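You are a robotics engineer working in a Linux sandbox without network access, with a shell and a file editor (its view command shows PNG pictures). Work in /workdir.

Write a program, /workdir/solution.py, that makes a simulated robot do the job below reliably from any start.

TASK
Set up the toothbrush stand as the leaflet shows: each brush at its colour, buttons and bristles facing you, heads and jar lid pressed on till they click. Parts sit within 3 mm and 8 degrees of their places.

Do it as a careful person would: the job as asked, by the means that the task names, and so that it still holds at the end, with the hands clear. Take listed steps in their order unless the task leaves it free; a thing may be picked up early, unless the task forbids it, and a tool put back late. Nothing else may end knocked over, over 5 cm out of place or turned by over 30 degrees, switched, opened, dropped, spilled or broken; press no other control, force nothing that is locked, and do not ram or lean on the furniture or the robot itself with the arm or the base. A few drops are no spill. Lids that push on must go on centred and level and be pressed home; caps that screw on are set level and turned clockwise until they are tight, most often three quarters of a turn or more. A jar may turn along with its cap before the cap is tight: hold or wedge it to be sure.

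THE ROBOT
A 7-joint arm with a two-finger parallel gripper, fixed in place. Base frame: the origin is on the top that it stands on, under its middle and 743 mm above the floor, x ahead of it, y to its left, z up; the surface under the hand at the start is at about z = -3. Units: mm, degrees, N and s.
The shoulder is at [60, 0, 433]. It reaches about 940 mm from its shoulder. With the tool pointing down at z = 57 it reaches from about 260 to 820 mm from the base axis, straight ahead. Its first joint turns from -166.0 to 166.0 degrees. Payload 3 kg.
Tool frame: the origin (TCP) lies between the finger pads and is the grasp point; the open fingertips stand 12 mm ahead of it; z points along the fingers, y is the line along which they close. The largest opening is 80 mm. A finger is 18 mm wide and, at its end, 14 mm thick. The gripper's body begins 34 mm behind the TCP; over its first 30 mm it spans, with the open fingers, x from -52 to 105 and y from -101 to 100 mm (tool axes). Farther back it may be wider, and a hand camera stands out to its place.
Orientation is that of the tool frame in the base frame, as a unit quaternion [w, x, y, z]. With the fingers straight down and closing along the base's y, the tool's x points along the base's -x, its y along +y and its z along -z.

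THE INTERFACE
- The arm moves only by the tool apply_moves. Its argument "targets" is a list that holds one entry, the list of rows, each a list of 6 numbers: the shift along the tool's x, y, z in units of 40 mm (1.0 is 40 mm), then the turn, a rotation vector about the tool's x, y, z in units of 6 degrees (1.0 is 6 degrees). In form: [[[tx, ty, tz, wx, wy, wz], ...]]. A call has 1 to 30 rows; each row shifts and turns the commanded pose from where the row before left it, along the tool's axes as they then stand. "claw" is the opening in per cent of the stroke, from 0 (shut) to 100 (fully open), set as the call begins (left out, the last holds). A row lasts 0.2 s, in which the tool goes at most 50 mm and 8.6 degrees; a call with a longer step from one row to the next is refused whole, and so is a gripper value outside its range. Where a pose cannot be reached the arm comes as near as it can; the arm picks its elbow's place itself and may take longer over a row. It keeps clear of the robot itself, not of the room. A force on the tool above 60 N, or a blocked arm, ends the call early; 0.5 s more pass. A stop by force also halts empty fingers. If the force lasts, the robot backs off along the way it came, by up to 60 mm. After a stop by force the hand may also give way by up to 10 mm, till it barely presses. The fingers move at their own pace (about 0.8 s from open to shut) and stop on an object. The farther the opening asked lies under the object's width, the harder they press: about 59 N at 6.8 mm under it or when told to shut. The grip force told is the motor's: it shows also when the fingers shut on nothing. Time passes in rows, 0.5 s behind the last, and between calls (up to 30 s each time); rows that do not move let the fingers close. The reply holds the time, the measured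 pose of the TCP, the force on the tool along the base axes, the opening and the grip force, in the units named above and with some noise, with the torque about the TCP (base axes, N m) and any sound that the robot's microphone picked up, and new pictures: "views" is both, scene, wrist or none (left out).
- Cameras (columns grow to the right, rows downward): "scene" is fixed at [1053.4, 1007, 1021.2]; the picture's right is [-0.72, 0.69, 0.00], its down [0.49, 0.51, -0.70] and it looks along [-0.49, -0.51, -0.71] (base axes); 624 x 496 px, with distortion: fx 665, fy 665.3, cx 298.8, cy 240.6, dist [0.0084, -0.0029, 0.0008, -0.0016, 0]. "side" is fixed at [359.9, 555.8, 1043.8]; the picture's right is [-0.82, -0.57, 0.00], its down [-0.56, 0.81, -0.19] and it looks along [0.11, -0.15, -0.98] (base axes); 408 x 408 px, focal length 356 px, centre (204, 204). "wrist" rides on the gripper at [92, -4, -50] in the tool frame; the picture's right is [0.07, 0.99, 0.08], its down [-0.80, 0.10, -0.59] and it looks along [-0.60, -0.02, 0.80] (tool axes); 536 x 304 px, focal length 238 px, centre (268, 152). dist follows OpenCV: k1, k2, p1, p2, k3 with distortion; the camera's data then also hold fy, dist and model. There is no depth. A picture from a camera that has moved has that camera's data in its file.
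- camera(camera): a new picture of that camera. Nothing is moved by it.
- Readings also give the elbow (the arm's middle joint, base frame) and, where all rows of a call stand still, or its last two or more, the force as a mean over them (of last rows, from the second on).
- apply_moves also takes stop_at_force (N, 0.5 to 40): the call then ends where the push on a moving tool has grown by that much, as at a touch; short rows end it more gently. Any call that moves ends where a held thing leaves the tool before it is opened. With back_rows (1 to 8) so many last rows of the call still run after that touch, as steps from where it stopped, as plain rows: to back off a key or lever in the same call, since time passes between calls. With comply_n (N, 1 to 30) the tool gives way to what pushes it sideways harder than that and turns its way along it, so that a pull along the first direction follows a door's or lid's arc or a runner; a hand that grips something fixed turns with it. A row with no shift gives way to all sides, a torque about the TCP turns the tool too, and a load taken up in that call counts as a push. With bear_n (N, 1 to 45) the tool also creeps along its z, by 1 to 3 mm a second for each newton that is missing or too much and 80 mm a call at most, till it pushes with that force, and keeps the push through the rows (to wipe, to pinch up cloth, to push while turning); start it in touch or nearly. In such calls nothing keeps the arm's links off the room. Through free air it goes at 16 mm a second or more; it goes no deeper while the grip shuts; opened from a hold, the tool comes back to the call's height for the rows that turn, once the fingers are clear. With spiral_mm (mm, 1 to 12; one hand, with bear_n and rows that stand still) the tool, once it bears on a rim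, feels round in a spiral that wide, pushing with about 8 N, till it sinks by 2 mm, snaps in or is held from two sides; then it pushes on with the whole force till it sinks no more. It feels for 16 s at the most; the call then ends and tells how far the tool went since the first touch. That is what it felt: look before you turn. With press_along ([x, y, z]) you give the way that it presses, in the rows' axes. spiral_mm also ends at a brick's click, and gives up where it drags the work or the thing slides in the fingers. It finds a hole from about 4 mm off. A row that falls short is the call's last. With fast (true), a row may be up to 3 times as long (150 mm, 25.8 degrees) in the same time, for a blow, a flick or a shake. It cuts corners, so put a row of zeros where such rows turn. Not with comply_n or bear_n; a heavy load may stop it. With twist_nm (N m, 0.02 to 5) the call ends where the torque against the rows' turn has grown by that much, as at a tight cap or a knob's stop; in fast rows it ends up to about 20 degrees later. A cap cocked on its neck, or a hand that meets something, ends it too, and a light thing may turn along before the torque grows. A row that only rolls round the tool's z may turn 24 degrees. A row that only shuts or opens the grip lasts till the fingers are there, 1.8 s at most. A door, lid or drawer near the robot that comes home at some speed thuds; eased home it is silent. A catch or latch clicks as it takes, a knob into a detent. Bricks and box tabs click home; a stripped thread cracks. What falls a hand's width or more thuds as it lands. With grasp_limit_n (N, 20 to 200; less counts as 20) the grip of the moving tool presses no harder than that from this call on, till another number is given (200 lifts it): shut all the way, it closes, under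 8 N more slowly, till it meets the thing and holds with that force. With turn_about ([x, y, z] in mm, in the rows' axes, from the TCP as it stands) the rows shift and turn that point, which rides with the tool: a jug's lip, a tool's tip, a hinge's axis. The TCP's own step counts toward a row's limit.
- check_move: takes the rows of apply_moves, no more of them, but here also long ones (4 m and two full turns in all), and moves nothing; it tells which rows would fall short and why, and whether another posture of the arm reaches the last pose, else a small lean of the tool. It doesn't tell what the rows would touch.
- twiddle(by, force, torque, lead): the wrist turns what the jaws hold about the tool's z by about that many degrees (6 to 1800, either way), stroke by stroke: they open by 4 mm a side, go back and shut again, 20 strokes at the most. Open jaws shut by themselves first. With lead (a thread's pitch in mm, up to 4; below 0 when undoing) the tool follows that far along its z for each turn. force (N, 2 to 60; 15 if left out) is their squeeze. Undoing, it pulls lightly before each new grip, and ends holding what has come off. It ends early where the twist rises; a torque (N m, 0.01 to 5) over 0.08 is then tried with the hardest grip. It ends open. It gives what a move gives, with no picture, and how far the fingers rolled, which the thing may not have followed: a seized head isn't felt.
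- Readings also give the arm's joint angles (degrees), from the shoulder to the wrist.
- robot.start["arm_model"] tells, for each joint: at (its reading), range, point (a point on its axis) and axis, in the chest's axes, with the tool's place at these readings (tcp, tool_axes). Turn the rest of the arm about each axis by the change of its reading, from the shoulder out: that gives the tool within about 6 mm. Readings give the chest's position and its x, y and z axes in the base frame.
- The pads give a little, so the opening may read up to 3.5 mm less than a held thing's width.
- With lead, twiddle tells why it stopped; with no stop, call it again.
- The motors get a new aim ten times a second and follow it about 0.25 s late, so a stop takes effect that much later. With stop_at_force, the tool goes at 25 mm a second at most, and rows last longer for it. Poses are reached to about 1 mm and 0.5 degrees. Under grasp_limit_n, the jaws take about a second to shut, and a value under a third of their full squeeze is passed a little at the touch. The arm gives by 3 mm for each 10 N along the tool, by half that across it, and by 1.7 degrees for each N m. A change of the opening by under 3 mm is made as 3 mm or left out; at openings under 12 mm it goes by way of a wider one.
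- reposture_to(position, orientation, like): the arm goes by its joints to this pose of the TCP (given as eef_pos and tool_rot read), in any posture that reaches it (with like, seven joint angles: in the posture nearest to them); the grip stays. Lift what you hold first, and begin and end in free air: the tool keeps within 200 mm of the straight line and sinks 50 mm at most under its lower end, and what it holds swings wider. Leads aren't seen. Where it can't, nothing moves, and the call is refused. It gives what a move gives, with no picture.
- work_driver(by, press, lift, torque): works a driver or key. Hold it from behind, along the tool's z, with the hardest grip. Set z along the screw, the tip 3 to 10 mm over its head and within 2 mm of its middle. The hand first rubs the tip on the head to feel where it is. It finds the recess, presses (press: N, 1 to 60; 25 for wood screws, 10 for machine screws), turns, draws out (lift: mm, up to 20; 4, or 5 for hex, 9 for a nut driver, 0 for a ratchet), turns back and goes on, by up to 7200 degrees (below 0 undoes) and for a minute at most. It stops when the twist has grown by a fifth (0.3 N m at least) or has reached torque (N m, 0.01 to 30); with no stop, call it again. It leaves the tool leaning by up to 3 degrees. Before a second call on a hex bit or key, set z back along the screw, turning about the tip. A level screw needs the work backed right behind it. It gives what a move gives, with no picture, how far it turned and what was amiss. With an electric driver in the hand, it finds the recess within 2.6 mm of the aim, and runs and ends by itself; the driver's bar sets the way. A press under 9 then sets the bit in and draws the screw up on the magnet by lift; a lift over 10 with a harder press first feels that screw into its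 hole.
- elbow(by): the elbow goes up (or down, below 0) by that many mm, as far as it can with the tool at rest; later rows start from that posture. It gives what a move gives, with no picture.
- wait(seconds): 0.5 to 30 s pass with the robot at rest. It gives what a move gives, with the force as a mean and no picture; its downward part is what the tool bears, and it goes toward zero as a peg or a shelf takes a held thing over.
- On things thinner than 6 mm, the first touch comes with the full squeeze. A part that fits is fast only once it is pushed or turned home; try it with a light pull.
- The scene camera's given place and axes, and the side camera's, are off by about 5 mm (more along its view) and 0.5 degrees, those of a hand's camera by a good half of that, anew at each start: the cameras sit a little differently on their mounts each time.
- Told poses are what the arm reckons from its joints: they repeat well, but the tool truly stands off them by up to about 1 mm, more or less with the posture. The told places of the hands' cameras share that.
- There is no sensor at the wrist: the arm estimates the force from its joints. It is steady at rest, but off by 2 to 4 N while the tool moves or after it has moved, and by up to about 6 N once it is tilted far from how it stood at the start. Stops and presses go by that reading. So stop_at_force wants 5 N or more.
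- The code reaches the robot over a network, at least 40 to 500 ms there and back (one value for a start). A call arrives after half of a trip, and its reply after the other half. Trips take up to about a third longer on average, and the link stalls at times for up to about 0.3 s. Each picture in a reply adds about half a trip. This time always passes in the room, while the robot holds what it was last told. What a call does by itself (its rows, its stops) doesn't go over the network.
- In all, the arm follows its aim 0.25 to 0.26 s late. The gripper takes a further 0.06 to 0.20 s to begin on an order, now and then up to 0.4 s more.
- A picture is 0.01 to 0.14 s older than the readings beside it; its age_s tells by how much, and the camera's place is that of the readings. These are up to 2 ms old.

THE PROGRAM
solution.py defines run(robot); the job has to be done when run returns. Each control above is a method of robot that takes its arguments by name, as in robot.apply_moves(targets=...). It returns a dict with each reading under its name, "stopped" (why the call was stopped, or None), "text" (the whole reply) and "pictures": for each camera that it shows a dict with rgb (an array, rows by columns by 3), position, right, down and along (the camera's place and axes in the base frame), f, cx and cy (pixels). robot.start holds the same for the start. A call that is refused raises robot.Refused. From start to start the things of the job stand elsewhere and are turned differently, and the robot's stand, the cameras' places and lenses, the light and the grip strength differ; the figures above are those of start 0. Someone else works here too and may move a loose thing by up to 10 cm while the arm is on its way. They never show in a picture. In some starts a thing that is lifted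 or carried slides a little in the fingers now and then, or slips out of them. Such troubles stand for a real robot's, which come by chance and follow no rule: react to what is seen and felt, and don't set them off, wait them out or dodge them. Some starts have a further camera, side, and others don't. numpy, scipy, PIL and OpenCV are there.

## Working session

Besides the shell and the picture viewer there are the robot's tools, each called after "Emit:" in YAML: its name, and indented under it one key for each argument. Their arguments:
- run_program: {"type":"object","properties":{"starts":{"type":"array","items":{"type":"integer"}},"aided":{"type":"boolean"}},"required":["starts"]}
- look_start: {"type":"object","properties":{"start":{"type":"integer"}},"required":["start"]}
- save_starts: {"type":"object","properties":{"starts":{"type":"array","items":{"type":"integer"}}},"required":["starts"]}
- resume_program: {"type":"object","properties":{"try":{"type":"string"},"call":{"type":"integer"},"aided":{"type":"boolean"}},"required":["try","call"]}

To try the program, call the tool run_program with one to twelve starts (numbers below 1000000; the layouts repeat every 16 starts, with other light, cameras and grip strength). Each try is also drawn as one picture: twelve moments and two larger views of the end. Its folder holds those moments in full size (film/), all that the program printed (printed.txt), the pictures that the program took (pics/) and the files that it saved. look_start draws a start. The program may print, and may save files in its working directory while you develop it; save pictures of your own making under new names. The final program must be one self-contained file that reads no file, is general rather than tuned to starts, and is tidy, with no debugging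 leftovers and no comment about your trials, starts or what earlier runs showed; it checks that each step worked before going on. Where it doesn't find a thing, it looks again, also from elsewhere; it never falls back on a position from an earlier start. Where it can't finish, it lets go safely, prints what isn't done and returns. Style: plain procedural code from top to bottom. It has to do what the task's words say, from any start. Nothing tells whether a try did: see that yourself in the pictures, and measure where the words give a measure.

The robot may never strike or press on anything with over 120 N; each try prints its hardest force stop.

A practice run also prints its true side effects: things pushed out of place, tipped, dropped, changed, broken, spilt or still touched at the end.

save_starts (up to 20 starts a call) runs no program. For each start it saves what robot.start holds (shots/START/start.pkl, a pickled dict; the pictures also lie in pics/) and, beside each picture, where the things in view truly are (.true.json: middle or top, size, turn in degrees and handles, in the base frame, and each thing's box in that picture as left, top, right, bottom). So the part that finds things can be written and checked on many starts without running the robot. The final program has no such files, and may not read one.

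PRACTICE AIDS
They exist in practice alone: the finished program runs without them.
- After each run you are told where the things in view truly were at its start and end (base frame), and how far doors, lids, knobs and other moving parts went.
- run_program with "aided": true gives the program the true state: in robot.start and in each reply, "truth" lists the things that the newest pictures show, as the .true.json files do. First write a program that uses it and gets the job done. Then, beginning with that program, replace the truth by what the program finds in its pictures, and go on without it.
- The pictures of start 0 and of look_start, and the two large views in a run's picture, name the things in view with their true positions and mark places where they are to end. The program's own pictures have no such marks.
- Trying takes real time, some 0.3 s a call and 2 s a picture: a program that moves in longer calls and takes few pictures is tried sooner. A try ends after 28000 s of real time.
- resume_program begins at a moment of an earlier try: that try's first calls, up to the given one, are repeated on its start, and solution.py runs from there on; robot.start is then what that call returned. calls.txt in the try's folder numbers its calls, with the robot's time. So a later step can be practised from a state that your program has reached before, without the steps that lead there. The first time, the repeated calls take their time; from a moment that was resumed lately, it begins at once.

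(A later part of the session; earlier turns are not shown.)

```bash
cd /workdir && cat src/60_main* src/45_plan*
```

```text
# ---------------------------------------------------------------- the job

def make_move(job):
    """Fits the next part, or moves something so that it can be fitted."""
    for part in job["parts"]:
        if part["pose"] is None:
            part["tries"] += 2
            find_again(job, part)
    part, job["waiting"] = job["waiting"] or next_part(job), None
    job["least_trust"] = STILL_THERE * max(0.85 ** part["tries"], 0.5)    # a later try follows a look from three sides
    part["tries"] += 1
    job["busy_at"] = middle_of(part)
    view = size_up(job, part)[0]
    sort, mover, hold, goal = plan(job, part)
    job["busy_at"] = middle_of(mover)
    if sort == "sweep":
        sweep(job, part, hold, goal)
        take_stock(job, carry(goal, part["middle"]))
        return
    pick_up(job, mover, hold, view if mover is part else size_up(job, mover)[0])
    job["busy_at"], mover["placed"] = goal[:3, 3], False
    if sort == "fit":
        put_in(job, part, yaw_of(goal) - yaw_of(seat_of(job, part)))
        part["placed"] = True
        check_fit(job, part)
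    else:
        job["waiting"] = None if mover is part else part
        put_down(job, goal)
        take_stock(job, goal[:3, 3])


def back_off(job):
    """Puts a held part back where it was taken, sets down whatever else is in the fingers, and lifts the hand."""
    reply = stand_still(job, 3)
    if job["held"]:
        go_straight(job, raised(job["tool"], 15), 5)
        put_down(job, job["held"]["taken_from"])
    elif reply["grip_force"] > 1 and job["gap"] > 2:
        go_straight(job, raised(job["tool"], job["table"] - job["tool"][2, 3]), 2, stop_at_force=6)
        stand_still(job, 3, claw=min(job["gap"] + 14, 80) / 0.8)
    go_straight(job, raised(job["tool"], max(job["table"] + CLEAR_HEIGHT - job["tool"][2, 3], 15)), 15)


def work(job):
    """Makes moves till a last look shows the job done. After a setback it looks at what happened and goes on."""
    troubles, upset = 0, False
    while troubles < MOST_TROUBLES and all(part["placed"] or part["tries"] < MOST_TRIES for part in job["parts"]):
        try:
            if upset:
                back_off(job)
                take_stock(job, job["busy_at"])
                upset = False
            job["busy_at"] = middle_of(job["things"]["stand"]) + (0, 0, 50)
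            if left_of_step(job):
                make_move(job)
            else:
                take_stock(job, job["busy_at"])
                if not left_of_step(job):
                    return
        except (Trouble, job["robot"].Refused) as trouble:
            print("Setback:", trouble)
            troubles, upset = troubles + 1, True


def run(robot):
    job = new_job(robot)
    try:
        survey(job)
        work(job)
        back_off(job)
    except (Trouble, robot.Refused) as trouble:
        print("Stopped:", trouble)
        job["held"] = None
        back_off(job)
    left = [part["name"] for part in job["parts"] or new_parts(job) if not part["placed"]]
    print("Not fitted: " + ", ".join(left) if left else "The stand is set up.")


# ---------------------------------------------------------------- choosing a move

# For each kind: the points (x, z) to grip it at, best first, the camera's sides, the hardest squeeze,
# and how deep it goes into its seat.
GRIPS = {
    "rail": ([(x, 16.5) for x in (0, 12, -12, 26, -26, 42, -42, 58, -58, 75, -75)], (0, 180), 200, PIN_TOP - PLATE_TOP),
    "handle": ([(0, 107), (0, 112)], ANY_SIDE, 200, RAIL_TOP),
    "head": ([(0, 57), (0, 64), (0, 72)], FOUR_SIDES, 200, SHAFT_TOP - HANDLE_TOP),
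    "cup": ([(0, 58), (0, 65), (0, 72)], ANY_SIDE, 20, RING_TOP - PLATE_TOP),
    "tube": ([(0, 94)], FOUR_SIDES, 20, RING_TOP - PLATE_TOP),
    "timer": ([(0, 58), (0, 69)], ANY_SIDE, 25, RING_TOP - PLATE_TOP),
    "jar": ([(0, 28), (0, 34), (0, 40)], ANY_SIDE, 30, RING_TOP - PLATE_TOP),
    "lid": ([(0, 19.5)], ANY_SIDE, 200, LID_PLUG),
}
# For each kind when it has fallen: the levels to grip it at, each with how far short of its axis the tool stays.
FALLEN_GRIPS = {
    "rail": [(7.5, 15)],
    "handle": list(product((70, 88, 52, 104, 32, 12), (3, 8))),
    "head": list(product((60, 66), (9, 11, 13))) + [(52, 9), (14, 8.5), (25, 9)],
    "cup": list(product((48, 60), (3, 8))),
    "tube": [(55, 7), (42, 6), (68, 8.5)],
    "timer": list(product((60, 45), (3, 8))),
    "jar": list(product((28, 20), (3, 8))),
    "lid": [(9.5, 3), (9.5, 8)],
}
LEAFLET_STEPS = (("rail",), ("handle",), ("head",), ("cup", "tube"), ("timer", "jar"), ("lid",))
NO_MOVE = (0.0, None, None)


def between_pads(part, hold):
    """Where a part begins and ends along the closing line; `hold` is the tool's pose in the part's frame."""
    x, y, z = carry(inverse(hold), part["cloud"]).T
    y = y[(np.abs(x) < 9) & (z > -10) & (z < 12)]
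    return np.array([y.min(), y.max()] if len(y) else [0, 0])


def width_in(part, hold):
    return np.ptp(between_pads(part, hold))


def centred(part, hold):
    return hold @ frame((0, between_pads(part, hold).mean(), 0))


def from_above(part, holds):
    """Those holds of a part in which the fingers point down enough and close about level."""
    upward = part["pose"][2] @ np.array(holds)
    return np.array(holds)[(upward[:, 2] < -0.35) & (np.abs(upward[:, 1]) < 0.52)]


def holds_of(job, part):
    """Groups of holds for a part as it stands or lies, each with its worth from 0 to 1."""
    if standing(part):
        points, sides = GRIPS[part["kind"]][:2]
        for lean, (rank, (x, z)) in product((0, 10, -10, 20, -20, 28, -28, 35, -35, 42, 50), enumerate(points)):
            yield (1 - abs(lean) / 80) * 0.94 ** rank, [tool_frame((x, 0, z * job["size"]), side, lean) for side in sides]
    else:
        sides = bearing(part["pose"][2]) + np.arange(0, 360, 15)
        across = from_above(part, [tool_frame((0, 0, 0), *turn) for turn in product(sides, np.arange(-135, 136, 7.5))])
        endwise = from_above(part, [frame(yaw=side, roll=90) for side in sides])
        for rank, (z, short) in enumerate(FALLEN_GRIPS[part["kind"]]):
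            yield 0.9 ** rank, frame((0, 0, z * job["size"])) @ across @ frame((0, 0, -short))
        for x, short in product((0, 6, -6), (8, 10.5)) if part["kind"] in ("head", "timer") else ():
            yield 0.3 - abs(x) / 60, frame(part["middle"]) @ endwise @ frame((x, 0, -short))


def is_sound(job, part, hold):
    """Whether the pads take hold of enough of a part, and the hand's body keeps off it."""
    return width_in(part, hold @ frame((0, 0, -3.5))) > 0.7 * width_in(part, hold) \
        and room_round(job["hand"]["shape"], hold, part["cloud"], 2) > 1.5


def ease_of(job, part, poses, holds):
    """How well the arm can hold a part, from 0 (not at all) to 1: a row for each pose, a column for each hold."""
    poses, widths = np.array(poses), np.minimum([width_in(part, hold) + LEAST_PLAY for hold in holds], 80)
    tools = (poses[:, None] @ holds).reshape(-1, 4, 4)
    likeness = np.column_stack([(tools * (50, 50, 50, 0.5)).reshape(-1, 16), np.tile(widths / 4, len(poses))])
    _, firsts, same = np.unique(np.int32(np.floor(likeness + 0.3)), axis=0, return_index=True, return_inverse=True)
    tools, poses, widths = tools[firsts], poses[firsts // len(holds)], widths[firsts % len(holds)]
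    corners = np.array(list(product((-9, 9), (-14, -1, 1, 14), (12,))))
    corners = corners + np.sign(corners) * (0, 0.5, 0) * widths[:, None, None]
    fingers, body = (above_floor(job, carry_all(tools, points)).min(axis=1) for points in (corners, job["hand"]["cloud"][::3]))
    ease = np.maximum(1 - 1.7 * np.abs(tools[:, 2, 1]), 0) * (3 - tools[:, 2, 2]) / 4 * (fingers > 0.5) * (body > 2)
    cloud, chosen = obstacles(job, [part]), ease > 0
    if chosen.any():
        angles, spare = postures(job, tools[chosen])
        spare = np.minimum(spare, postures(job, frame((0, 0, 45)) @ tools[chosen])[1])
        ease[chosen] *= np.clip((spare - 2) / 8, 0, 1) * np.clip(arm_room(job, angles, cloud) / 15 + 0.7, 0, 1)
        ease[chosen] *= np.clip(angles[:, 5] / 25, tools[chosen, 2, 2] ** 2, 1)    # a straight wrist leans poorly
    cloud = cloud[KDTree(poses[:, :3, 3]).query(cloud, distance_upper_bound=350)[0] < 350]
    for n in np.flatnonzero(ease):
        ease[n] *= max(room_round(finger_shapes(widths[n]), tools[n], cloud, min(fingers[n], 6)) - 0.5, 0) / 5.5
        ease[n] *= max(room_round(job["hand"]["shape"], tools[n], cloud, min(body[n], 12)) - 2, 0) / 10
    eyes = (tools @ job["mount"])[:, :3, 3] + (0, 0, 25)
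    ease *= 1 - 0.6 * hidden(others(job, part), eyes, poses[:, :3, 3] + (0, 0, GRIPS[part["kind"]][3] + 8))
    return ease[same.ravel()].reshape(-1, len(holds))


def best_move(job, part, goals, touches=None):
    """The hold or touch that suits both a part's present pose and one of some goals: its ease, itself and the goal."""
    best = NO_MOVE
    for worth, holds in touches or holds_of(job, part):
        holds = holds if len(goals) and worth > best[0] else []
        holds = np.array(holds if touches else [centred(part, hold) for hold in holds if is_sound(job, part, hold)])
        if len(holds):
            start = worth * ease_of(job, part, [part["pose"]], holds)[0]
            for tool in part["tried"]:    # a hold that has failed counts for less, and so do those like it
                start *= 1 - 0.7 * np.exp(-((part["pose"] @ holds - tool)[:, :3, 3] ** 2).sum(axis=1) / 12 ** 2)
                start *= 1 - 0.4 * np.exp(-((part["pose"] @ holds - tool)[:, :3, :3] ** 2).sum(axis=(1, 2)) / 0.5 ** 2)
            chosen = [n for n in np.argsort(-start, kind="stable")[:40] if start[n] > best[0]]
            if chosen:
                score = start[chosen] * ease_of(job, part, goals, holds[chosen])
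                goal, n = np.unravel_index(score.argmax(), score.shape)
                best = most_trusted([best, (score.max(), holds[chosen[n]], goals[goal])])
    return best


def seat_move(job, part):
    goals = [seat_of(job, part) @ frame(yaw=turn) for turn in free_turns(part)]
    return best_move(job, part, goals) if standing(part) else NO_MOVE


def free_spots(job, part, shunned):
    """Some bare, level places for a part, away from the `shunned` places; the handiest first."""
    spots = job["spots"]
    room = KDTree(obstacles(job, [part])[:, :2]).query(spots[:, :2])[0]
    cost = np.linalg.norm(spots - middle_of(part), axis=1) - 4 * np.minimum(room, 110)
    cost -= 3 * np.minimum(job["inland"][cells(spots)], 120)
    chosen = []
    for n in np.argsort(cost):
        if room[n] > 50 and all(np.linalg.norm(spots[n] - place) > 150 for place in shunned) \
                and all(np.linalg.norm(spots[n] - place) > 70 for place in chosen):
            chosen.append(spots[n])
    return chosen[:12]


def ease_in_place(job, part, pose):
    """How well a part could be gripped in a pose."""
    return best_move(job, dict(part, pose=pose), [pose])[0]


def aside_move(job, part, shunned=()):
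    """A move that stands a part on a free spot, for a better grip or out of the way, or lays it ready to be stood up."""
    enough, cloud = 0.15 * ease_in_place(job, part, part["pose"]) ** 0.5, obstacles(job, [part])
    spots = free_spots(job, part, shunned)
    upright = [frame(yaw=yaw) for yaw in range(0, 340, 70 if standing(part) else 30)]
    lying = [frame(pitch=90) @ frame(-part["middle"], spin - bearing(part["pose"][2])) for spin in range(0, 360, 30)]

    def suits(goal):
        points = carry(goal, part["cloud"][::7])
        return above_floor(job, points).min() > -2 and job["inland"][cells(points)].min() > 10 \
            and room_round(part["shape"], goal, cloud) > 20 \
            and (len(shunned) or not standing(part) or seat_move(job, dict(part, pose=goal))[0] > 0)

    def goals_at(places, ways):
        goals = [shifted(way, place - (0, 0, carry(way, part["cloud"])[:, 2].min())) for place, way in product(places, ways)]
        return [goal for goal in goals if suits(goal)]

    best = NO_MOVE
    for first in range(0, len(spots), 3):
        if best[0] < enough:
            best = most_trusted([best, best_move(job, part, goals_at(spots[first:first + 3], upright))])
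    for spot, turn in () if standing(part) else product(spots[:8], (180, 120, -120, 60, -60, 0)):
        if best[0] < 0.3 * enough:
            ease, hold, goal = best_move(job, part, goals_at([spot], frame(yaw=outward_at(job, spot) + turn) @ lying))
            if 0.3 * ease > best[0]:
                after = best_move(job, dict(part, pose=goal, tried=[]), goals_at([spot], upright))[0]
                best = most_trusted([best, (ease * min(0.01 + 2 * after, 0.3), hold, goal)])
    return best


def touches_of(part, way):
    """Groups of tool poses for moving a part along a way: the fingertips behind it, on its shoulder or on its top."""
    points, fingers = carry(part["pose"], part["cloud"]), surface_of(finger_shapes(LEAST_PLAY / 2), 3)[0]
    for depth, share, lean in product((9, 5, 2, 0), (0.45, 0.25, 0.7), (0, 25, -25, 45)):
        apart = points - carry(part["pose"], 2 * share * part["middle"])
        near = points[np.hypot(np.cross(apart, way)[:, 2], apart @ way * (depth == 0)) < 9]
        if len(near):
            height = near[:, 2].max() - depth
            near, tools = near[near[:, 2] > height - 0.5], []
            for tool in (tool_frame((0, 0, 0), bearing(way) + side, lean) for side in range(0, 360, 15)):
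                tips = carry(tool, fingers)
                tips = tips[tips[:, 2] < tips[:, 2].min() + depth + 1]
                place = near.mean(axis=0) - tips.mean(axis=0)
                place += way * ((near @ way).min() - ((tips + place) @ way).max()) * (depth > 0)
                tools.append(shifted(tool, (*place[:2], height + 0.5 - tips[:, 2].min())))
            yield (0.3 + depth / 13) * (1 - abs(share - 0.45)) * (1 - abs(lean) / 150), inverse(part["pose"]) @ tools


def sweep_move(job, part):
    """A move that sweeps a low, hemmed-in part along the ground to where it can be gripped, or is less crowded."""
    heights, middle, cloud = carry(part["pose"], part["cloud"])[:, 2], middle_of(part), obstacles(job, [part])
    ground = table_grid(middle, 360, 0, MAP_CELL).reshape(-1, 3)
    ground[:, 2] = job["floor"][cells(ground)]
    walls = np.clip(skyline_of(job, cloud, 12)[cells(ground)] - middle[2], 0, 100)
    cloud = np.vstack([cloud, ground])
    cloud = cloud[cloud[:, 2] > heights.min() + 4]

    def crowding(place):
        return walls @ np.exp(-((ground - place)[:, :2] ** 2).sum(axis=1) / 130 ** 2) + 1000

    goals, lengths = [], np.arange(0, 91, 6)
    for angle in bearing(part["pose"][:3, 2]) + np.arange(0, 360, 22.5) if np.ptp(heights) < 60 else ():
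        shifts = np.outer(lengths, frame(yaw=angle)[:3, 0])
        room = np.array([room_round(part["shape"], shifted(part["pose"], shift), cloud, 40) for shift in shifts])
        free = np.cumprod((room > min(room[0], 1) - 3) & (job["inland"][cells(middle + shifts)] > 70))
        end = ((room + 10 + lengths / 6) * free).argmax()
        if lengths[end] > 15:
            goal = shifted(part["pose"], shifts[end])
            gain = 0.3 * (1 - crowding(middle + shifts[end]) / crowding(middle)) + (room[end] - room[0] + 3) / 200
            goals.append((gain + ease_in_place(job, part, goal), unit(shifts[end]), goal))
    best = NO_MOVE
    for gain, way, goal in sorted(goals, key=lambda entry: -entry[0]):
        if gain > best[0]:
            ease, touch, _ = best_move(job, part, [goal], touches_of(part, way))
            best = most_trusted([best, (gain * ease ** 0.4, touch, goal)])
    return best


def left_of_step(job):
    """The parts still to be fitted in the first step that is not done."""
    for kinds in LEAFLET_STEPS:
        left = [part for part in job["parts"] if part["kind"] in kinds and not part["placed"]]
        if left:
            return left
    return []


def next_part(job):
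    """The part of this step that is easiest to fit now and does not bar the way for a last one."""
    left = left_of_step(job)

    def merit(part):
        ease, pose = seat_move(job, part)[0], part["pose"]
        part["pose"] = seat_of(job, part)
        after = [seat_move(job, other)[0] for other in left if other is not part and len(left) == 2]
        part["pose"] = pose
        return (ease + 1e-4) * (min(after, default=1) + 0.01) * 0.5 ** part["tries"]

    stand = job["things"]["stand"]
    in_the_way = [part for part in left if not standing(part) and part["tries"] < 4
                  and room_round(stand["shape"], stand["pose"], middle_of(part)[None], 100) < 100]
    return max(in_the_way or left, key=merit) if len(left) > 1 else left[0]


def blockers(job, part):
    """The fewest neighbours that have to go before a part can be held where it is; fitted ones only as a last resort."""
    fixed = [name for other in job["parts"] if other["placed"]
             for name in (other["base"], other["name"] * (other["kind"] in CLICKING))] + [part["name"]]
    near = sorted((np.hypot(*(middle_of(other) - middle_of(part))[:2]), other["name"])
                  for other in job["parts"] if other["name"] not in fixed)
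    near = [name for distance, name in near[:5] if distance < 170]
    groups = [group for count in range(4) for group in combinations(near, count)]
    for group in sorted(groups, key=lambda group: sum(job["things"][name]["placed"] for name in group)):
        rest = {name: thing for name, thing in job["things"].items() if name not in group}
        if ease_in_place(dict(job, things=rest), part, part["pose"]) > 0.01:
            return [job["things"][name] for name in group]
    return []


def plan(job, part):
    """The next move towards fitting a part: its sort, what is moved, the hold and the goal."""
    ease, hold, goal = seat_move(job, part)
    if ease:
        return "fit", part, hold, goal
    for hemmed_in in (part, dict(part, pose=seat_of(job, part), tried=[])):
        for mover in blockers(job, hemmed_in):
            ease, hold, goal = sweep_move(job, part) if mover["placed"] and hemmed_in is part else NO_MOVE
            if ease > 0.1:
                return "sweep", part, hold, goal
            ease, hold, goal = aside_move(job, mover, [middle_of(hemmed_in)])
            if ease:
                return "aside", mover, hold, goal
    sort, (ease, hold, goal) = "aside", aside_move(job, part)
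    if ease < 0.02:
        swept = sweep_move(job, part)
        if swept[0] > 10 * ease:
            sort, (ease, hold, goal) = "sweep", swept
    if not ease:
        raise Trouble(f"there is no room to grip the {part['name']}")
    return sort, part, hold, goal
```

```bash
cd /workdir && cat src/30_vision* src/35_find*
```

```text
# ---------------------------------------------------------------- pictures

def new_view(job, picture, on_hand):
    told = np.eye(4)
    told[:3] = np.column_stack([picture[key] for key in ("right", "down", "along", "position")])
    return {"rgb": np.ascontiguousarray(picture["rgb"], np.uint8), "told": told, "on_hand": on_hand,
            "pose": told @ job["camera_error"] if on_hand else told, "tool": job["tool"], "gap": job["gap"],
            "focal": np.array([picture["f"], picture.get("fy", picture["f"])]),
            "centre": np.array([picture["cx"], picture["cy"]]) - 0.5}


def snap(job, camera="wrist"):
    """A picture with the arm at rest."""
    reply = stand_still(job, views=camera)
    return new_view(job, reply["pictures"][camera], camera == "wrist")


def project(view, points):
    local = (points - view["pose"][:3, 3]) @ view["pose"][:3, :3]
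    return local[..., :2] / np.maximum(local[..., 2:], 1e-3) * view["focal"] + view["centre"]


def rays_of(view, pixels):
    """Directions of pixels in the camera's own frame."""
    return unit(np.insert((pixels - view["centre"]) / view["focal"], 2, 1, axis=-1))


def pick_out(image, pixels, smooth=cv2.INTER_LINEAR):
    """An image's values at pixels of any array shape; zero outside it."""
    flat = np.clip(pixels, -9, 9999).reshape(-1, 2).astype(np.float32)
    padded = np.pad(flat, ((0, 1024 - len(flat) % 1024), (0, 0))).reshape(-1, 1024, 2)
    values = cv2.remap(image, padded, None, smooth)
    return values.reshape(-1, *image.shape[2:])[:len(flat)].reshape(pixels.shape[:-1] + image.shape[2:])


def open_pixels(view):
    """1 where the picture shows the room, 0 at its border and where the fingers are."""
    if "open" not in view:
        view["open"] = np.pad(np.ones(np.subtract(view["rgb"].shape[:2], 6), np.float32), 3)
        for piece in finger_shapes(view["gap"]) if view["on_hand"] else ():
            corners = np.vstack([loop_of(piece, z, 50)[0] for z in piece["levels"][:, 0]])
            hull = cv2.convexHull(project(view, carry(view["tool"], corners)).round().astype(np.int32))
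            cv2.fillConvexPoly(view["open"], hull, 0)
            cv2.polylines(view["open"], [hull], True, 0, 7)
    return view["open"]


def view_pose(job, target, side, slant, distance, roll):
    """The tool pose from which the hand camera sees a point clear of the fingers, rolled about the line of sight."""
    sight = job["mount"][:3, :3] @ unit(np.array([0, -0.12, 1]))
    tool = tool_frame((0, 0, 0), side, np.degrees(np.arccos(sight[2])) - slant) @ small_move(np.r_[0, 0, 0, roll * sight])
    return shifted(tool, target - carry(tool, job["mount"][:3, 3] + distance * sight))


def table_grid(middle, reach, z, spacing):
    steps = np.arange(-reach, reach + 0.1, spacing)
    return np.stack(np.meshgrid(middle[0] + steps, middle[1] + steps, z), -1)[:, :, 0]


# ---------------------------------------------------------------- calibrating the hand camera

def matched_features(views):
    """Features that two pictures share: the pictures' numbers and the two directions of sight."""
    sift = cv2.SIFT_create(contrastThreshold=0.015, enable_precise_upscale=True)
    for view in views:
        if "features" not in view:
            mask = cv2.erode(open_pixels(view), np.ones((15, 15))).astype(np.uint8)
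            spots, looks = sift.detectAndCompute(cv2.cvtColor(view["rgb"], cv2.COLOR_RGB2GRAY), mask)
            view["features"] = rays_of(view, np.reshape([spot.pt for spot in spots], (-1, 2))), looks
    pairs, rays = [], []
    for (i, (rays_i, looks_i)), (j, (rays_j, looks_j)) in combinations(enumerate(v["features"] for v in views), 2):
        if min(len(rays_i), len(rays_j)) > 2:
            for best, second in cv2.BFMatcher().knnMatch(looks_i, looks_j, k=2):
                if best.distance < 0.75 * second.distance:
                    pairs.append((i, j))
                    rays.append((rays_i[best.queryIdx], rays_j[best.trainIdx]))
    return np.reshape(pairs, (-1, 2)).astype(int), np.reshape(rays, (-1, 2, 3))


def crossings(cameras, pairs, rays):
    """For pairs of sight lines: the angle by which they miss each other, where they meet, and how steeply."""
    a, b = (np.einsum("nij,nj->ni", cameras[pairs[:, k], :3, :3], rays[:, k]) for k in (0, 1))
    origin = cameras[pairs[:, 0], :3, 3]
    base = cameras[pairs[:, 1], :3, 3] - origin
    normal = np.cross(a, b)
    miss = (normal * base).sum(1) / np.sqrt((np.cross(a, base) ** 2 + np.cross(b, base) ** 2).sum(1) + 1e-9)
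    along = (np.cross(base, b) * normal).sum(1) / ((normal ** 2).sum(1) + 1e-9)
    return miss, origin + along[:, None] * a, np.linalg.norm(normal, axis=1) * np.sign(along)


def fingertip_edges(views, mount):
    """Where the edges of the open fingers' black tips are in the pictures: points, pixels and normals."""
    grey = np.log(np.mean([view["rgb"] for view in views], axis=(0, 3), dtype=np.float32) + 5)
    camera = dict(views[0], pose=mount)
    steps, found = np.arange(-9, 9.01, 0.1), []
    for side, (point, outward) in product((-1, 1), FINGERTIP_EDGES):
        point, outward = np.multiply(point, (1, side, 1)), np.multiply(outward, (1, side, 1))
        edge = project(camera, point + np.outer(np.linspace(-3, 3, 9), np.cross(outward, (1, 0, 0))))
        normal = unit(edge[-1] - edge[0])[::-1] * (1, -1)
        normal *= np.sign(normal @ (project(camera, point + outward) - edge[4]))
        profile = pick_out(grey, edge[:, None] + np.outer(steps, normal), cv2.INTER_CUBIC).mean(axis=0)
        rise = profile[10:] - profile[:-10]
        if rise.max() > 0.12:
            found.append((point, edge[4] + steps[5 + rise.argmax()] * normal, normal))
    return found


def calibrate(job, views):
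    """Finds how the hand camera truly sits and corrects the views. Gives the features' places."""
    pairs, rays = matched_features(views)
    told = np.array([view["told"] for view in views])
    focal = views[0]["focal"][0]
    likely = np.tile([0.4, 0.4, 0.4, 0.06, 0.06, 0.06], (len(views) + 1, 1))
    likely[0] = 3, 3, 4, 0.4, 0.4, 0.4

    def cameras(errors):
        mount, *arm = (small_move(e) for e in errors.reshape(-1, 6) * likely[:len(errors) // 6])
        return told @ mount @ (np.array(arm) if arm else np.eye(4))

    def mount(errors):
        return job["mount"] @ small_move(errors[:6] * likely[0])

    def misfit(errors, used, noise, tips):
        miss = crossings(cameras(errors), pairs[used], rays[used])[0] * focal / noise
        camera = dict(views[0], pose=mount(errors))
        beside = [(project(camera, point) - pixel) @ normal for point, pixel, normal in tips]
        return np.r_[np.sign(miss) * np.sqrt(np.log1p(miss ** 2)), 6 * np.arcsinh(beside), errors]

    errors, tips = np.zeros(6), []
    for limit, noise, size in ((8, 1.5, 6), (3, 0.5, 6), (1.5, 0.3, likely.size)):
        used = np.abs(crossings(cameras(errors), pairs, rays)[0]) * focal < limit
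        errors = np.pad(errors, (0, size - len(errors)))
        errors = least_squares(misfit, errors, args=(used, noise, tips), max_nfev=20).x
        tips = fingertip_edges(views, mount(errors))
    job["camera_error"] = small_move(errors[:6] * likely[0])
    for view, pose in zip(views, cameras(errors)):
        view["pose"] = pose
        view.pop("open", None)
    miss, places, steepness = crossings(cameras(errors), pairs, rays)
    return places[(np.abs(miss) * focal < 0.7) & (steepness > 0.15)]


# ---------------------------------------------------------------- measuring by outlines

def hidden(things, points, eye):
    """Which points lie behind one of the things."""
    behind = np.zeros(len(points), bool)
    for thing in things:
        to_local = inverse(thing["pose"])
        start = carry(to_local, points)
        way = carry(to_local, eye) - start
        length, way = np.linalg.norm(way, axis=1), unit(way) + 1e-9
        walls = np.stack([(thing["low"] - start) / way, (thing["high"] - start) / way])
        enter, leave = np.maximum(walls.min(0).max(1), 0.6), np.minimum(walls.max(0).min(1), length)
        through = np.flatnonzero((enter < leave) & ~behind)
        if len(through):
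            depth = enter[through, None] + np.outer((leave - enter)[through], np.linspace(0, 1, 28) ** 1.5)
            samples = start[through, None] + depth[..., None] * way[through, None]
            behind[through] = distance_to(thing["shape"], samples).min(axis=1) < -0.25
    return behind


def others(job, *things):
    """The things with known places, apart from these."""
    names = [thing["name"] for thing in things]
    return [t for name, t in job["things"].items() if name not in names and t["pose"] is not None]


def grain_of(view):
    """The step between two pixels that a picture's grain alone may cause."""
    if "grain" not in view:
        steps = np.diff(cv2.blur(np.float32(view["rgb"]), (1, 3)), axis=1)
        view["grain"] = 0.5 + 1.5 * np.median(np.linalg.norm(steps, axis=2))
    return view["grain"]


def nearest_edges(view, pixels, normals, reach):
    """How far along each normal the most likely edge lies, and how clear it is (0 to 1)."""
    steps = np.arange(-reach - 1, reach + 1.01, 0.25)
    across = pixels[:, None] + normals[:, None] * steps[:, None]
    along = (normals[:, ::-1] * (0.8, -0.8))[:, None]
    image = view["rgb"].astype(np.float32)
    profile = sum(pick_out(image, across + k * along, cv2.INTER_CUBIC) for k in (-1, 0, 1)) / 3
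    slope = np.linalg.norm(profile[:, 4:] - profile[:, :-4], axis=2)
    before, here, after = slope[:, :-2], slope[:, 1:-1], slope[:, 2:]
    peak = here * ((here > before) & (here >= after))
    offset = steps[3:-3] + 0.125 * (before - after) / np.minimum(before - 2 * here + after, -1e-6) * (peak > 0)
    best = np.arange(len(pixels)), (np.minimum(peak, 50) * np.exp(-1.4 * (offset / reach) ** 2)).argmax(axis=1)
    return offset[best], np.interp(peak[best] / grain_of(view), (1, 5), (0, 1))


def fit_outline(job, thing, pose, views, slack, axes=None, reaches=(3, 2, 1.5, 1, 1)):
    """Moves a pose till the thing's outline lies on the pictures' edges.

    `slack` is the likely error of the pose along and about `axes`, then of the size in per cent.
    Gives the pose, the share of the outline that met an edge, and the size factor.
    """
    axes = frame(pose[:3, 3]) if axes is None else axes
    slack = np.maximum(np.pad(np.array(slack, float), (0, 7 - len(slack))), 1e-3)
    change, support = np.zeros(7), 0.0

    def moved(by):
        return axes @ small_move(by) @ inverse(axes) @ pose

    def drawn(view, points, by):
        return project(view, carry(moved(by), points * (1 + by[6] / 100)))

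    for number, reach in enumerate(reaches):
        if number % 2 == 0:
            outlines = [(view, *visible_outline(job, thing, moved(change), view)) for view in views]
            outlines = [outline for outline in outlines if len(outline[1]) > 5]
            if not outlines:
                return pose, 0.0, 1.0
        effects, offsets, weights = [], [], []
        for view, points, directions in outlines:
            pixels = drawn(view, points, change)
            normals = unit(drawn(view, points + 0.1 * directions, change) - pixels)[:, ::-1] * (1, -1)
            offset, weight = nearest_edges(view, pixels, normals, reach)
            effects.append(np.column_stack([((drawn(view, points, change + nudge) - pixels) * normals).sum(1) * 100
                                            for nudge in np.eye(7) / 100]))
            offsets.append(offset)
            weights.append(weight)
        effect, offset, weight = np.vstack(effects), np.concatenate(offsets), np.concatenate(weights)
        step = np.zeros(7)
        for _ in range(6):
            trust = weight / (1 + ((offset - effect @ step) / (0.35 * reach)) ** 2)
            step = np.linalg.solve(effect.T @ (effect * trust[:, None]) + np.diag(slack ** -2),
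                                   effect.T @ (trust * offset) - change / slack ** 2)
        change += step
        support = np.mean(np.minimum(3 * weight, 1) * (np.abs(offset - effect @ step) < 0.7))
    return moved(change), support, 1 + change[6] / 100


def best_fit(job, thing, pose, views, slack, axes=None):
    """Fits an outline to near edges and, if that is poor, to farther ones. Gives the pose and its support."""
    fits = []
    for first in ((), (6, 4), (12, 9, 6, 4)):
        fits.append(fit_outline(job, thing, pose, views, slack, axes, first + (3, 2, 1.5, 1, 1))[:2])
        if fits[-1][1] > SURE:
            break
    return max(fits, key=lambda fit: fit[1] + 0.04 * (fit is fits[0]))


def visible_outline(job, thing, pose, view):
    """The part of a thing's outline that a picture can show, in the thing's own frame."""
    eye = view["pose"][:3, 3]
    pixel = np.linalg.norm(carry(pose, thing["middle"]) - eye) / view["focal"][0]
    points, directions = outline_of(thing["shape"], carry(inverse(pose), eye), max(1.0, 2 * pixel))
    placed = carry(pose, points)
    shown = pick_out(open_pixels(view), project(view, placed)) > 0.99
    shown[shown] = ~hidden(others(job, thing) + [dict(thing, pose=pose)], placed[shown], eye)
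    if thing is job["held"]:
        points = points - job["squash"] * np.outer(points @ job["grip"][1, :3], job["grip"][1, :3])
    return points[shown], directions[shown]


# ---------------------------------------------------------------- finding by colour and shape

# Each paint's hue, saturation and brightness against the stand's grey, as (none, full, full, none).
PAINTS = {
    "red": ((-22, -12, 17, 25), (0.42, 0.58, 1, 2), (0.08, 0.2, 9, 10)),
    "yellow": ((30, 38, 58, 68), (0.52, 0.74, 1, 2), (0.1, 0.25, 9, 10)),
    "green": ((68, 85, 145, 160), (0.2, 0.36, 1, 2), (0.08, 0.2, 9, 10)),
    "blue": ((200, 210, 240, 255), (0.26, 0.42, 1, 2), (0.08, 0.2, 9, 10)),
    "teal": ((145, 160, 195, 205), (0.3, 0.48, 1, 2), (0.04, 0.1, 9, 10)),
    "pink": ((-52, -38, -4, 5), (0.2, 0.3, 0.56, 0.68), (0.15, 0.3, 9, 10)),
    "orange": ((8, 15, 31, 38), (0.46, 0.62, 1, 2), (0.25, 0.55, 9, 10)),
    "bamboo": ((14, 24, 46, 56), (0.18, 0.3, 0.58, 0.7), (0.2, 0.45, 9, 10)),
    "white": ((-99, -98, 398, 399), (-2, -1, 0.15, 0.28), (0.4, 0.85, 9, 10)),
}
# For each kind: the height and radius of its clearest patch of colour, and the turn after which it looks the same.
LOOKS = {"rail": (15, 20, 360), "handle": (95, 11, 0), "head": (14, 5, 360), "cup": (50, 24, 0),
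         "tube": (55, 12, 180), "timer": (65, 11, 0), "jar": (32, 20, 0), "lid": (13, 19, 0)}


def paint_map(job, view, paint):
    """How well each pixel matches a paint, from 0 to 1."""
    if paint not in view:
        grey = job["grey"]["wrist" if view["on_hand"] else "scene"]
        hue, saturation, brightness = cv2.split(cv2.cvtColor(np.float32(view["rgb"] / grey), cv2.COLOR_RGB2HSV))
        values = (hue + 70) % 360 - 70, saturation, brightness
        view[paint] = np.float32(np.prod([np.interp(v, limits, (0, 1, 1, 0))
                                          for v, limits in zip(values, PAINTS[paint])], axis=0))
    return view[paint]


def stand_grey(job, views):
    """The colour of the stand's plate, which shows a camera's colour cast."""
    points = np.array([(x, y, PLATE_TOP) for x in range(-90, 91, 6) for y in range(10, 61, 10)]) * job["size"]
    points = carry(job["things"]["stand"]["pose"], points)
    colours = np.vstack([pick_out(view["rgb"], project(view, points)) for view in views])
    return np.median(colours[colours.min(axis=1) > 0], axis=0)


def free_pixels(view, things, part=None, place=None):
    """The open pixels of a picture, less those that these things cover.

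    Given a part and its place, a thing of another colour covers it only with what is in front of that place.
    """
    free, eye = open_pixels(view).copy(), view["pose"][:3, 3]
    for thing in things:
        points = carry(thing["pose"], thing["cloud"])
        points = points[(points - eye) @ view["pose"][:3, 2] > 20]
        if part and (thing["colour"] != part["colour"] or thing["name"] == part["base"]):
            points = points[((points - place) @ unit(eye - place) > 0) & (points[:, 2] > place[2] - 25)]
        if len(points) and thing["name"] != "robot":
            hull = cv2.convexHull(project(view, points).round().astype(np.int32))
            cv2.fillConvexPoly(free, hull, 0)
            cv2.polylines(free, [hull], True, 0, 3)
    return free


def paint_judge(job, part, views, near):
    """A function that rates poses near a place: the part's colours must fill its outline and end there."""
    layers = []
    for view in views:
        if pick_out(open_pixels(view), project(view, near + np.array(list(product((-20, 20), repeat=3))))).any():
            free = free_pixels(view, others(job, part, job["things"]["stand"]), part, near)
            layers.append((view, np.dstack([free * paint_map(job, view, paint) for paint in (part["colour"], "white")] + [free])))
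    points, normals, paints = part["samples"]
    own, white = paints == "own", paints == "white"

    def rate(poses):
        poses = np.array(poses)
        placed, turned = carry_all(poses, points), normals @ poses[:, :3, :3].transpose(0, 2, 1)
        sums = np.zeros((4, len(poses)))
        for view, layer in layers:
            to_eye = view["pose"][:3, 3] - placed
            pixel = np.linalg.norm(view["pose"][:3, 3] - near) / view["focal"][0]
            facing = (unit(to_eye) * turned).sum(axis=2)
            inner = pick_out(layer, project(view, placed)) * np.maximum(facing, 0)[..., None]
            outer = pick_out(layer, project(view, placed + (2 + 1.5 * pixel) * turned)[:, own])
            outer *= np.maximum(0.35 - np.abs(facing[:, own]), 0)[..., None]
            sums += np.array([np.where(white, inner[..., 1], inner[..., 0]).sum(1), inner[..., 2].sum(1),
                              outer[..., 0].sum(1), outer[..., 2].sum(1)]) / max(pixel, 1)
        return sums[0] / (sums[1] + 0.02 * len(points)) - 0.6 * sums[2] / (sums[3] + 0.1)

    return rate


def climb(rate, pose, spread, axes):
    """The best-rated pose near this one, by a shrinking random search along and about `axes`."""
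    dice, best = np.random.default_rng(0), np.zeros(6)
    for shrink in (1, 0.6, 0.35, 0.2):
        steps = np.vstack([best, best + shrink * dice.normal(size=(70, 6)) * spread])
        poses = [axes @ small_move(step) @ inverse(axes) @ pose for step in steps]
        rates = rate(poses)
        best = steps[rates.argmax()]
    return poses[rates.argmax()]


def edge_field(views, grid, known=()):
    """The edges that the pictures agree on in a level plane, as doubled directions."""
    field, seen = 0, 0
    for view in views:
        pixels = project(view, grid)
        flat = cv2.GaussianBlur(np.log(pick_out(view["rgb"], pixels) + np.float32(20)), None, 0.7)
        shown = cv2.erode(pick_out(free_pixels(view, known), pixels), np.ones((5, 5)))
        doubled = ((cv2.Sobel(flat, -1, 1, 0) + 1j * cv2.Sobel(flat, -1, 0, 1)) ** 2).sum(axis=2)
        field, seen = field + shown * doubled / (np.abs(doubled) + 0.1), seen + shown
    field /= seen + 0.15 * len(views)
    return cv2.GaussianBlur(np.dstack([field.real, field.imag]).astype(np.float32), None, 1.0)


def match_from_above(views, shape, middle, reach, floor, known=()):
    """The upright pose at which a flat shape's top edges match the pictures best, and how well."""
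    spacing, top = 2.5, shape[0]["levels"][-1, 0]
    grid = table_grid(middle, reach + 165, floor + top, spacing)
    field = edge_field(views, grid, known)
    points, outward = (np.vstack(column) for column in zip(*(loop_of(piece, top, spacing) for piece in shape)))
    half = int(np.linalg.norm(points[:, :2], axis=1).max() / spacing) + 2
    best = (-1.0, None)
    for yaw in range(0, 360, 3) if shape[0]["levels"][0, 2] else (0,):
        pattern = np.zeros((2 * half + 1, 2 * half + 1, 2), np.float32)
        column, row = (carry(frame(yaw=yaw), points)[:, :2] / spacing + half).round().astype(int).T
        doubled = 2 * np.radians(bearing(outward) + yaw)
        np.add.at(pattern, (row, column), np.column_stack([np.cos(doubled), np.sin(doubled)]) / len(points))
        _, match, _, (column, row) = cv2.minMaxLoc(cv2.matchTemplate(field, pattern, cv2.TM_CCORR))
        if match > best[0]:
            best = match, frame((*grid[row + half, column + half, :2], floor), yaw)
    return best[1], best[0]


def colour_patches(job, part, views, middle, reach, heights):
    """Places at some heights where the pictures agree on a patch of the part's colour, the clearest first."""
    spacing = 3.0
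    grid = np.array([table_grid(middle, reach, z, spacing) for z in heights])
    known = [thing for thing in others(job, part) if thing["kind"] != "stand" or part["colour"] == "white"]
    total = 0
    for view in views:
        free = free_pixels(view, known)
        total = total + pick_out(np.dstack([free * paint_map(job, view, part["colour"]), free]), project(view, grid))
    blur = 0.6 * LOOKS[part["kind"]][1] / spacing
    standing_out = np.array([cv2.GaussianBlur(share, None, blur) - 0.8 * cv2.GaussianBlur(share, None, 3 * blur)
                             for share in total[..., 0] / (total[..., 1] + 0.1 * len(views))])
    peaks = (standing_out == maximum_filter(standing_out, 7)) & (standing_out > 0.04)
    return grid[peaks][np.argsort(-standing_out[peaks])[:5]]


def top_pieces(part):
    return [piece for piece in part["shape"] if piece["levels"][-1, 0] > part["high"][2] - 1]


def standing_guesses(job, part, views, middle, reach):
    """Groups of likely poses of a part that stands on a board or the table, and how rough they are."""
    height, _, period = LOOKS[part["kind"]]
    height *= job["size"]
    for floor in (job["table"] + BOARD_TOP * job["size"], job["table"]):
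        if part["kind"] in ("rail", "lid", "cup", "jar"):
            pose = match_from_above(views, top_pieces(part), middle, reach, floor, others(job, part))[0]
            for yaw in (0, 180) if period else (0,):
                yield [pose @ frame(yaw=yaw)], None
        if part["kind"] not in ("rail", "lid"):
            for patch in colour_patches(job, part, views, middle, reach, [floor + height]):
                yield [frame(patch - (0, 0, height), yaw) for yaw in range(0, period or 1, 15)], (3, 3, 0, 0, 0, 8)


def fallen_guesses(job, part, views, middle, reach):
    """Groups of likely poses of a part that may lie or lean on anything, and how rough they are."""
    period = LOOKS[part["kind"]][2]
    if part["kind"] not in ("rail", "lid"):
        levels = np.percentile(part["samples"][0][:, 2], (12, 50, 88))
        patches = colour_patches(job, part, views, middle, reach, job["table"] + np.array([5, 13, 21, 29, 38, 50, 65]))
        for tilts, patch in product(((78, 90, 102), (0, 20, 40, 60)), patches[:4]):
            ways = product(range(0, 360, 10), tilts, levels, range(0, period or 1, 90))
            yield [frame(patch, heading, tilt) @ frame((0, 0, -z), yaw) for heading, tilt, z, yaw in ways], (6, 6, 4, 5, 5, 6)
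    if part["kind"] in ("rail", "lid", "cup", "jar"):
        for height in (10, 0, 5, 16, 22, 28):
            known = others(job, part, job["things"]["stand"] if height > 12 else part)
            yield [match_from_above(views, top_pieces(part), middle, reach, job["table"] + height, known)[0]], None


def ways_round(part, pose, flips):
    """The poses in which a part fills about the same room: spun, and if wanted end over end."""
    spins = {"rail": (0, 180), "head": range(0, 360, 45), "tube": range(0, 180, 45)}.get(part["kind"], (0,))
    levels = part["samples"][0][:, 2]
    ends = [pose, pose @ frame((0, 0, levels.min() + levels.max()), roll=180)]
    return [end @ frame(yaw=spin) for end in ends[:1 + (flips and part["kind"] not in ("rail", "lid"))] for spin in spins]


def measure(job, part, views, poses, spread, slack, expected=False):
    """Refines the best of some poses by colour, then by outline. Gives its trust (0 to 1) and the pose.

    Where the part is expected, its colour counts for less, as it may be in the hand's shadow.
    """
    rate = paint_judge(job, part, views, carry_all(np.array(poses), part["middle"][None]).mean(axis=(0, 1)))
    rates = rate(poses)
    pose = poses[rates.argmax()]
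    if rates.max() < 0.05 and not expected:
        return 0.0, pose
    if spread:
        pose = climb(rate, pose, spread, frame(carry(pose, part["middle"])))
    pose, support = best_fit(job, part, pose, views, slack, frame(carry(pose, part["middle"])))
    clear = 0.22 if part["colour"] == "white" else 0.35
    return support * np.interp(rate([pose])[0], (0, clear, 1), (0.65 * expected, 0.88, 1.1)), pose


def most_trusted(found):
    return max(found, key=lambda entry: entry[0])


def resting(job, part, trust, pose):
    """Lowers the trust in a pose that hangs in the air or is sunk into a board."""
    heights = above_floor(job, carry(pose, part["cloud"]))
    gap = room_round(part["shape"], pose, obstacles(job, [part]), heights.min())
    lowest = heights[np.argsort(carry(pose, part["cloud"])[:, 2])[:30]]
    return trust * np.interp(gap, (2.5, 6), (1, 0.75)) * np.interp(np.median(lowest), (-6, -3), (0.8, 1)), pose


def search(job, part, views, middle, reach, fallen=False):
    """The most trusted pose of a part within `reach` of a place: its trust and the pose."""
    slack = (3, 3, 3, 4, 4, 6) if fallen else (3, 3, 1, 0, 0, 6)
    best = (0.0, None)
    for poses, spread in (fallen_guesses if fallen else standing_guesses)(job, part, views, middle, reach):
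        found = [measure(job, part, views, poses, spread, slack)]
        if fallen and found[0][0] > max(0.3, best[0] - 0.15):
            found = [measure(job, part, views, [pose], None, slack) for pose in ways_round(part, found[0][1], True)]
        best = most_trusted([best] + [resting(job, part, *entry) for entry in found])
        if best[0] > SURE + 0.1 * fallen:
            break
    return best


def guess_button(job, handle, views):
    """Turns a handle's pose till its pale button is where the pictures show it, or else where they could not look."""
    angles = np.arange(-180, 180)
    outward = np.insert(heading(angles - 90), 2, 0, axis=1)
    local = (13.6 * outward + np.outer(np.arange(48, 82, 3), (0, 0, 1))[:, None]) * job["size"]
    points, outward = carry(handle["pose"], local), outward @ handle["pose"][:3, :3].T
    votes, weights = np.zeros(360), np.zeros(360)
    for view in views:
        eye, pixels = view["pose"][:3, 3], project(view, points)
        to_eye = unit(eye - points)
        across = to_eye - (to_eye @ handle["pose"][:3, 2])[..., None] * handle["pose"][:3, 2]
        weight = np.maximum((unit(across) * outward).sum(axis=2) - 0.5, 0) * pick_out(open_pixels(view), pixels)
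        weight *= ~hidden(others(job, handle), points.reshape(-1, 3), eye).reshape(weight.shape)
        weight *= np.maximum(np.linalg.norm(across, axis=2) - 0.25, 0) * 250 / np.linalg.norm(eye - points[0, 0])
        if (weight > 0).mean() > 0.1:
            colours = pick_out(view["rgb"], pixels) / job["grey"]["wrist"]
            saturation = 1 - colours.min(axis=2) / (colours.max(axis=2) + 0.01)
            paleness = np.interp(saturation / np.percentile(saturation[weight > 0], 75), (0.5, 0.9), (1, -1))
            votes += (weight * paleness).mean(axis=0)
            weights += weight.mean(axis=0)
    apart = np.abs(wrap(angles[:, None] - angles))
    nearness = np.clip((24 - apart) / 8, 0, 1) + 0.04 * np.maximum(1 - apart / 120, 0)
    handle["pose"] = handle["pose"] @ frame(yaw=angles[(nearness @ (votes / (weights + 0.004))).argmax()])


def fit_button(job, handle, view):
    """Turns a handle's pose till its pale button's sides are where the picture shows them. Tells whether it is seen well."""
    lines = np.array([[(x, -13.5, z) for z in range(46, 86, 2)] for x in (-3.8, 3.8, -5.2, 5.2)]) * job["size"]
    poses = [handle["pose"] @ frame(yaw=yaw) for yaw in np.arange(-20, 20.1, 0.25)]
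    pixels = np.array([project(view, carry(pose, lines)) for pose in poses])
    paleness = pick_out(np.float32(view["rgb"].min(axis=2)), pixels, cv2.INTER_CUBIC)
    inside, outside = paleness[:, :2], paleness[:, 2:]
    best = (inside - outside).sum(axis=(1, 2)).argmax()
    both_sides = (inside[best] > 1.1 * outside[best] + 4).all(axis=0)
    aside = abs(wrap(bearing(carry(inverse(poses[best]), view["pose"][:3, 3])) + 90))
    if both_sides.mean() < 0.55 or aside > 50 or best in (0, len(poses) - 1):
        return False
    handle["pose"] = poses[best]
    return aside < 35
```

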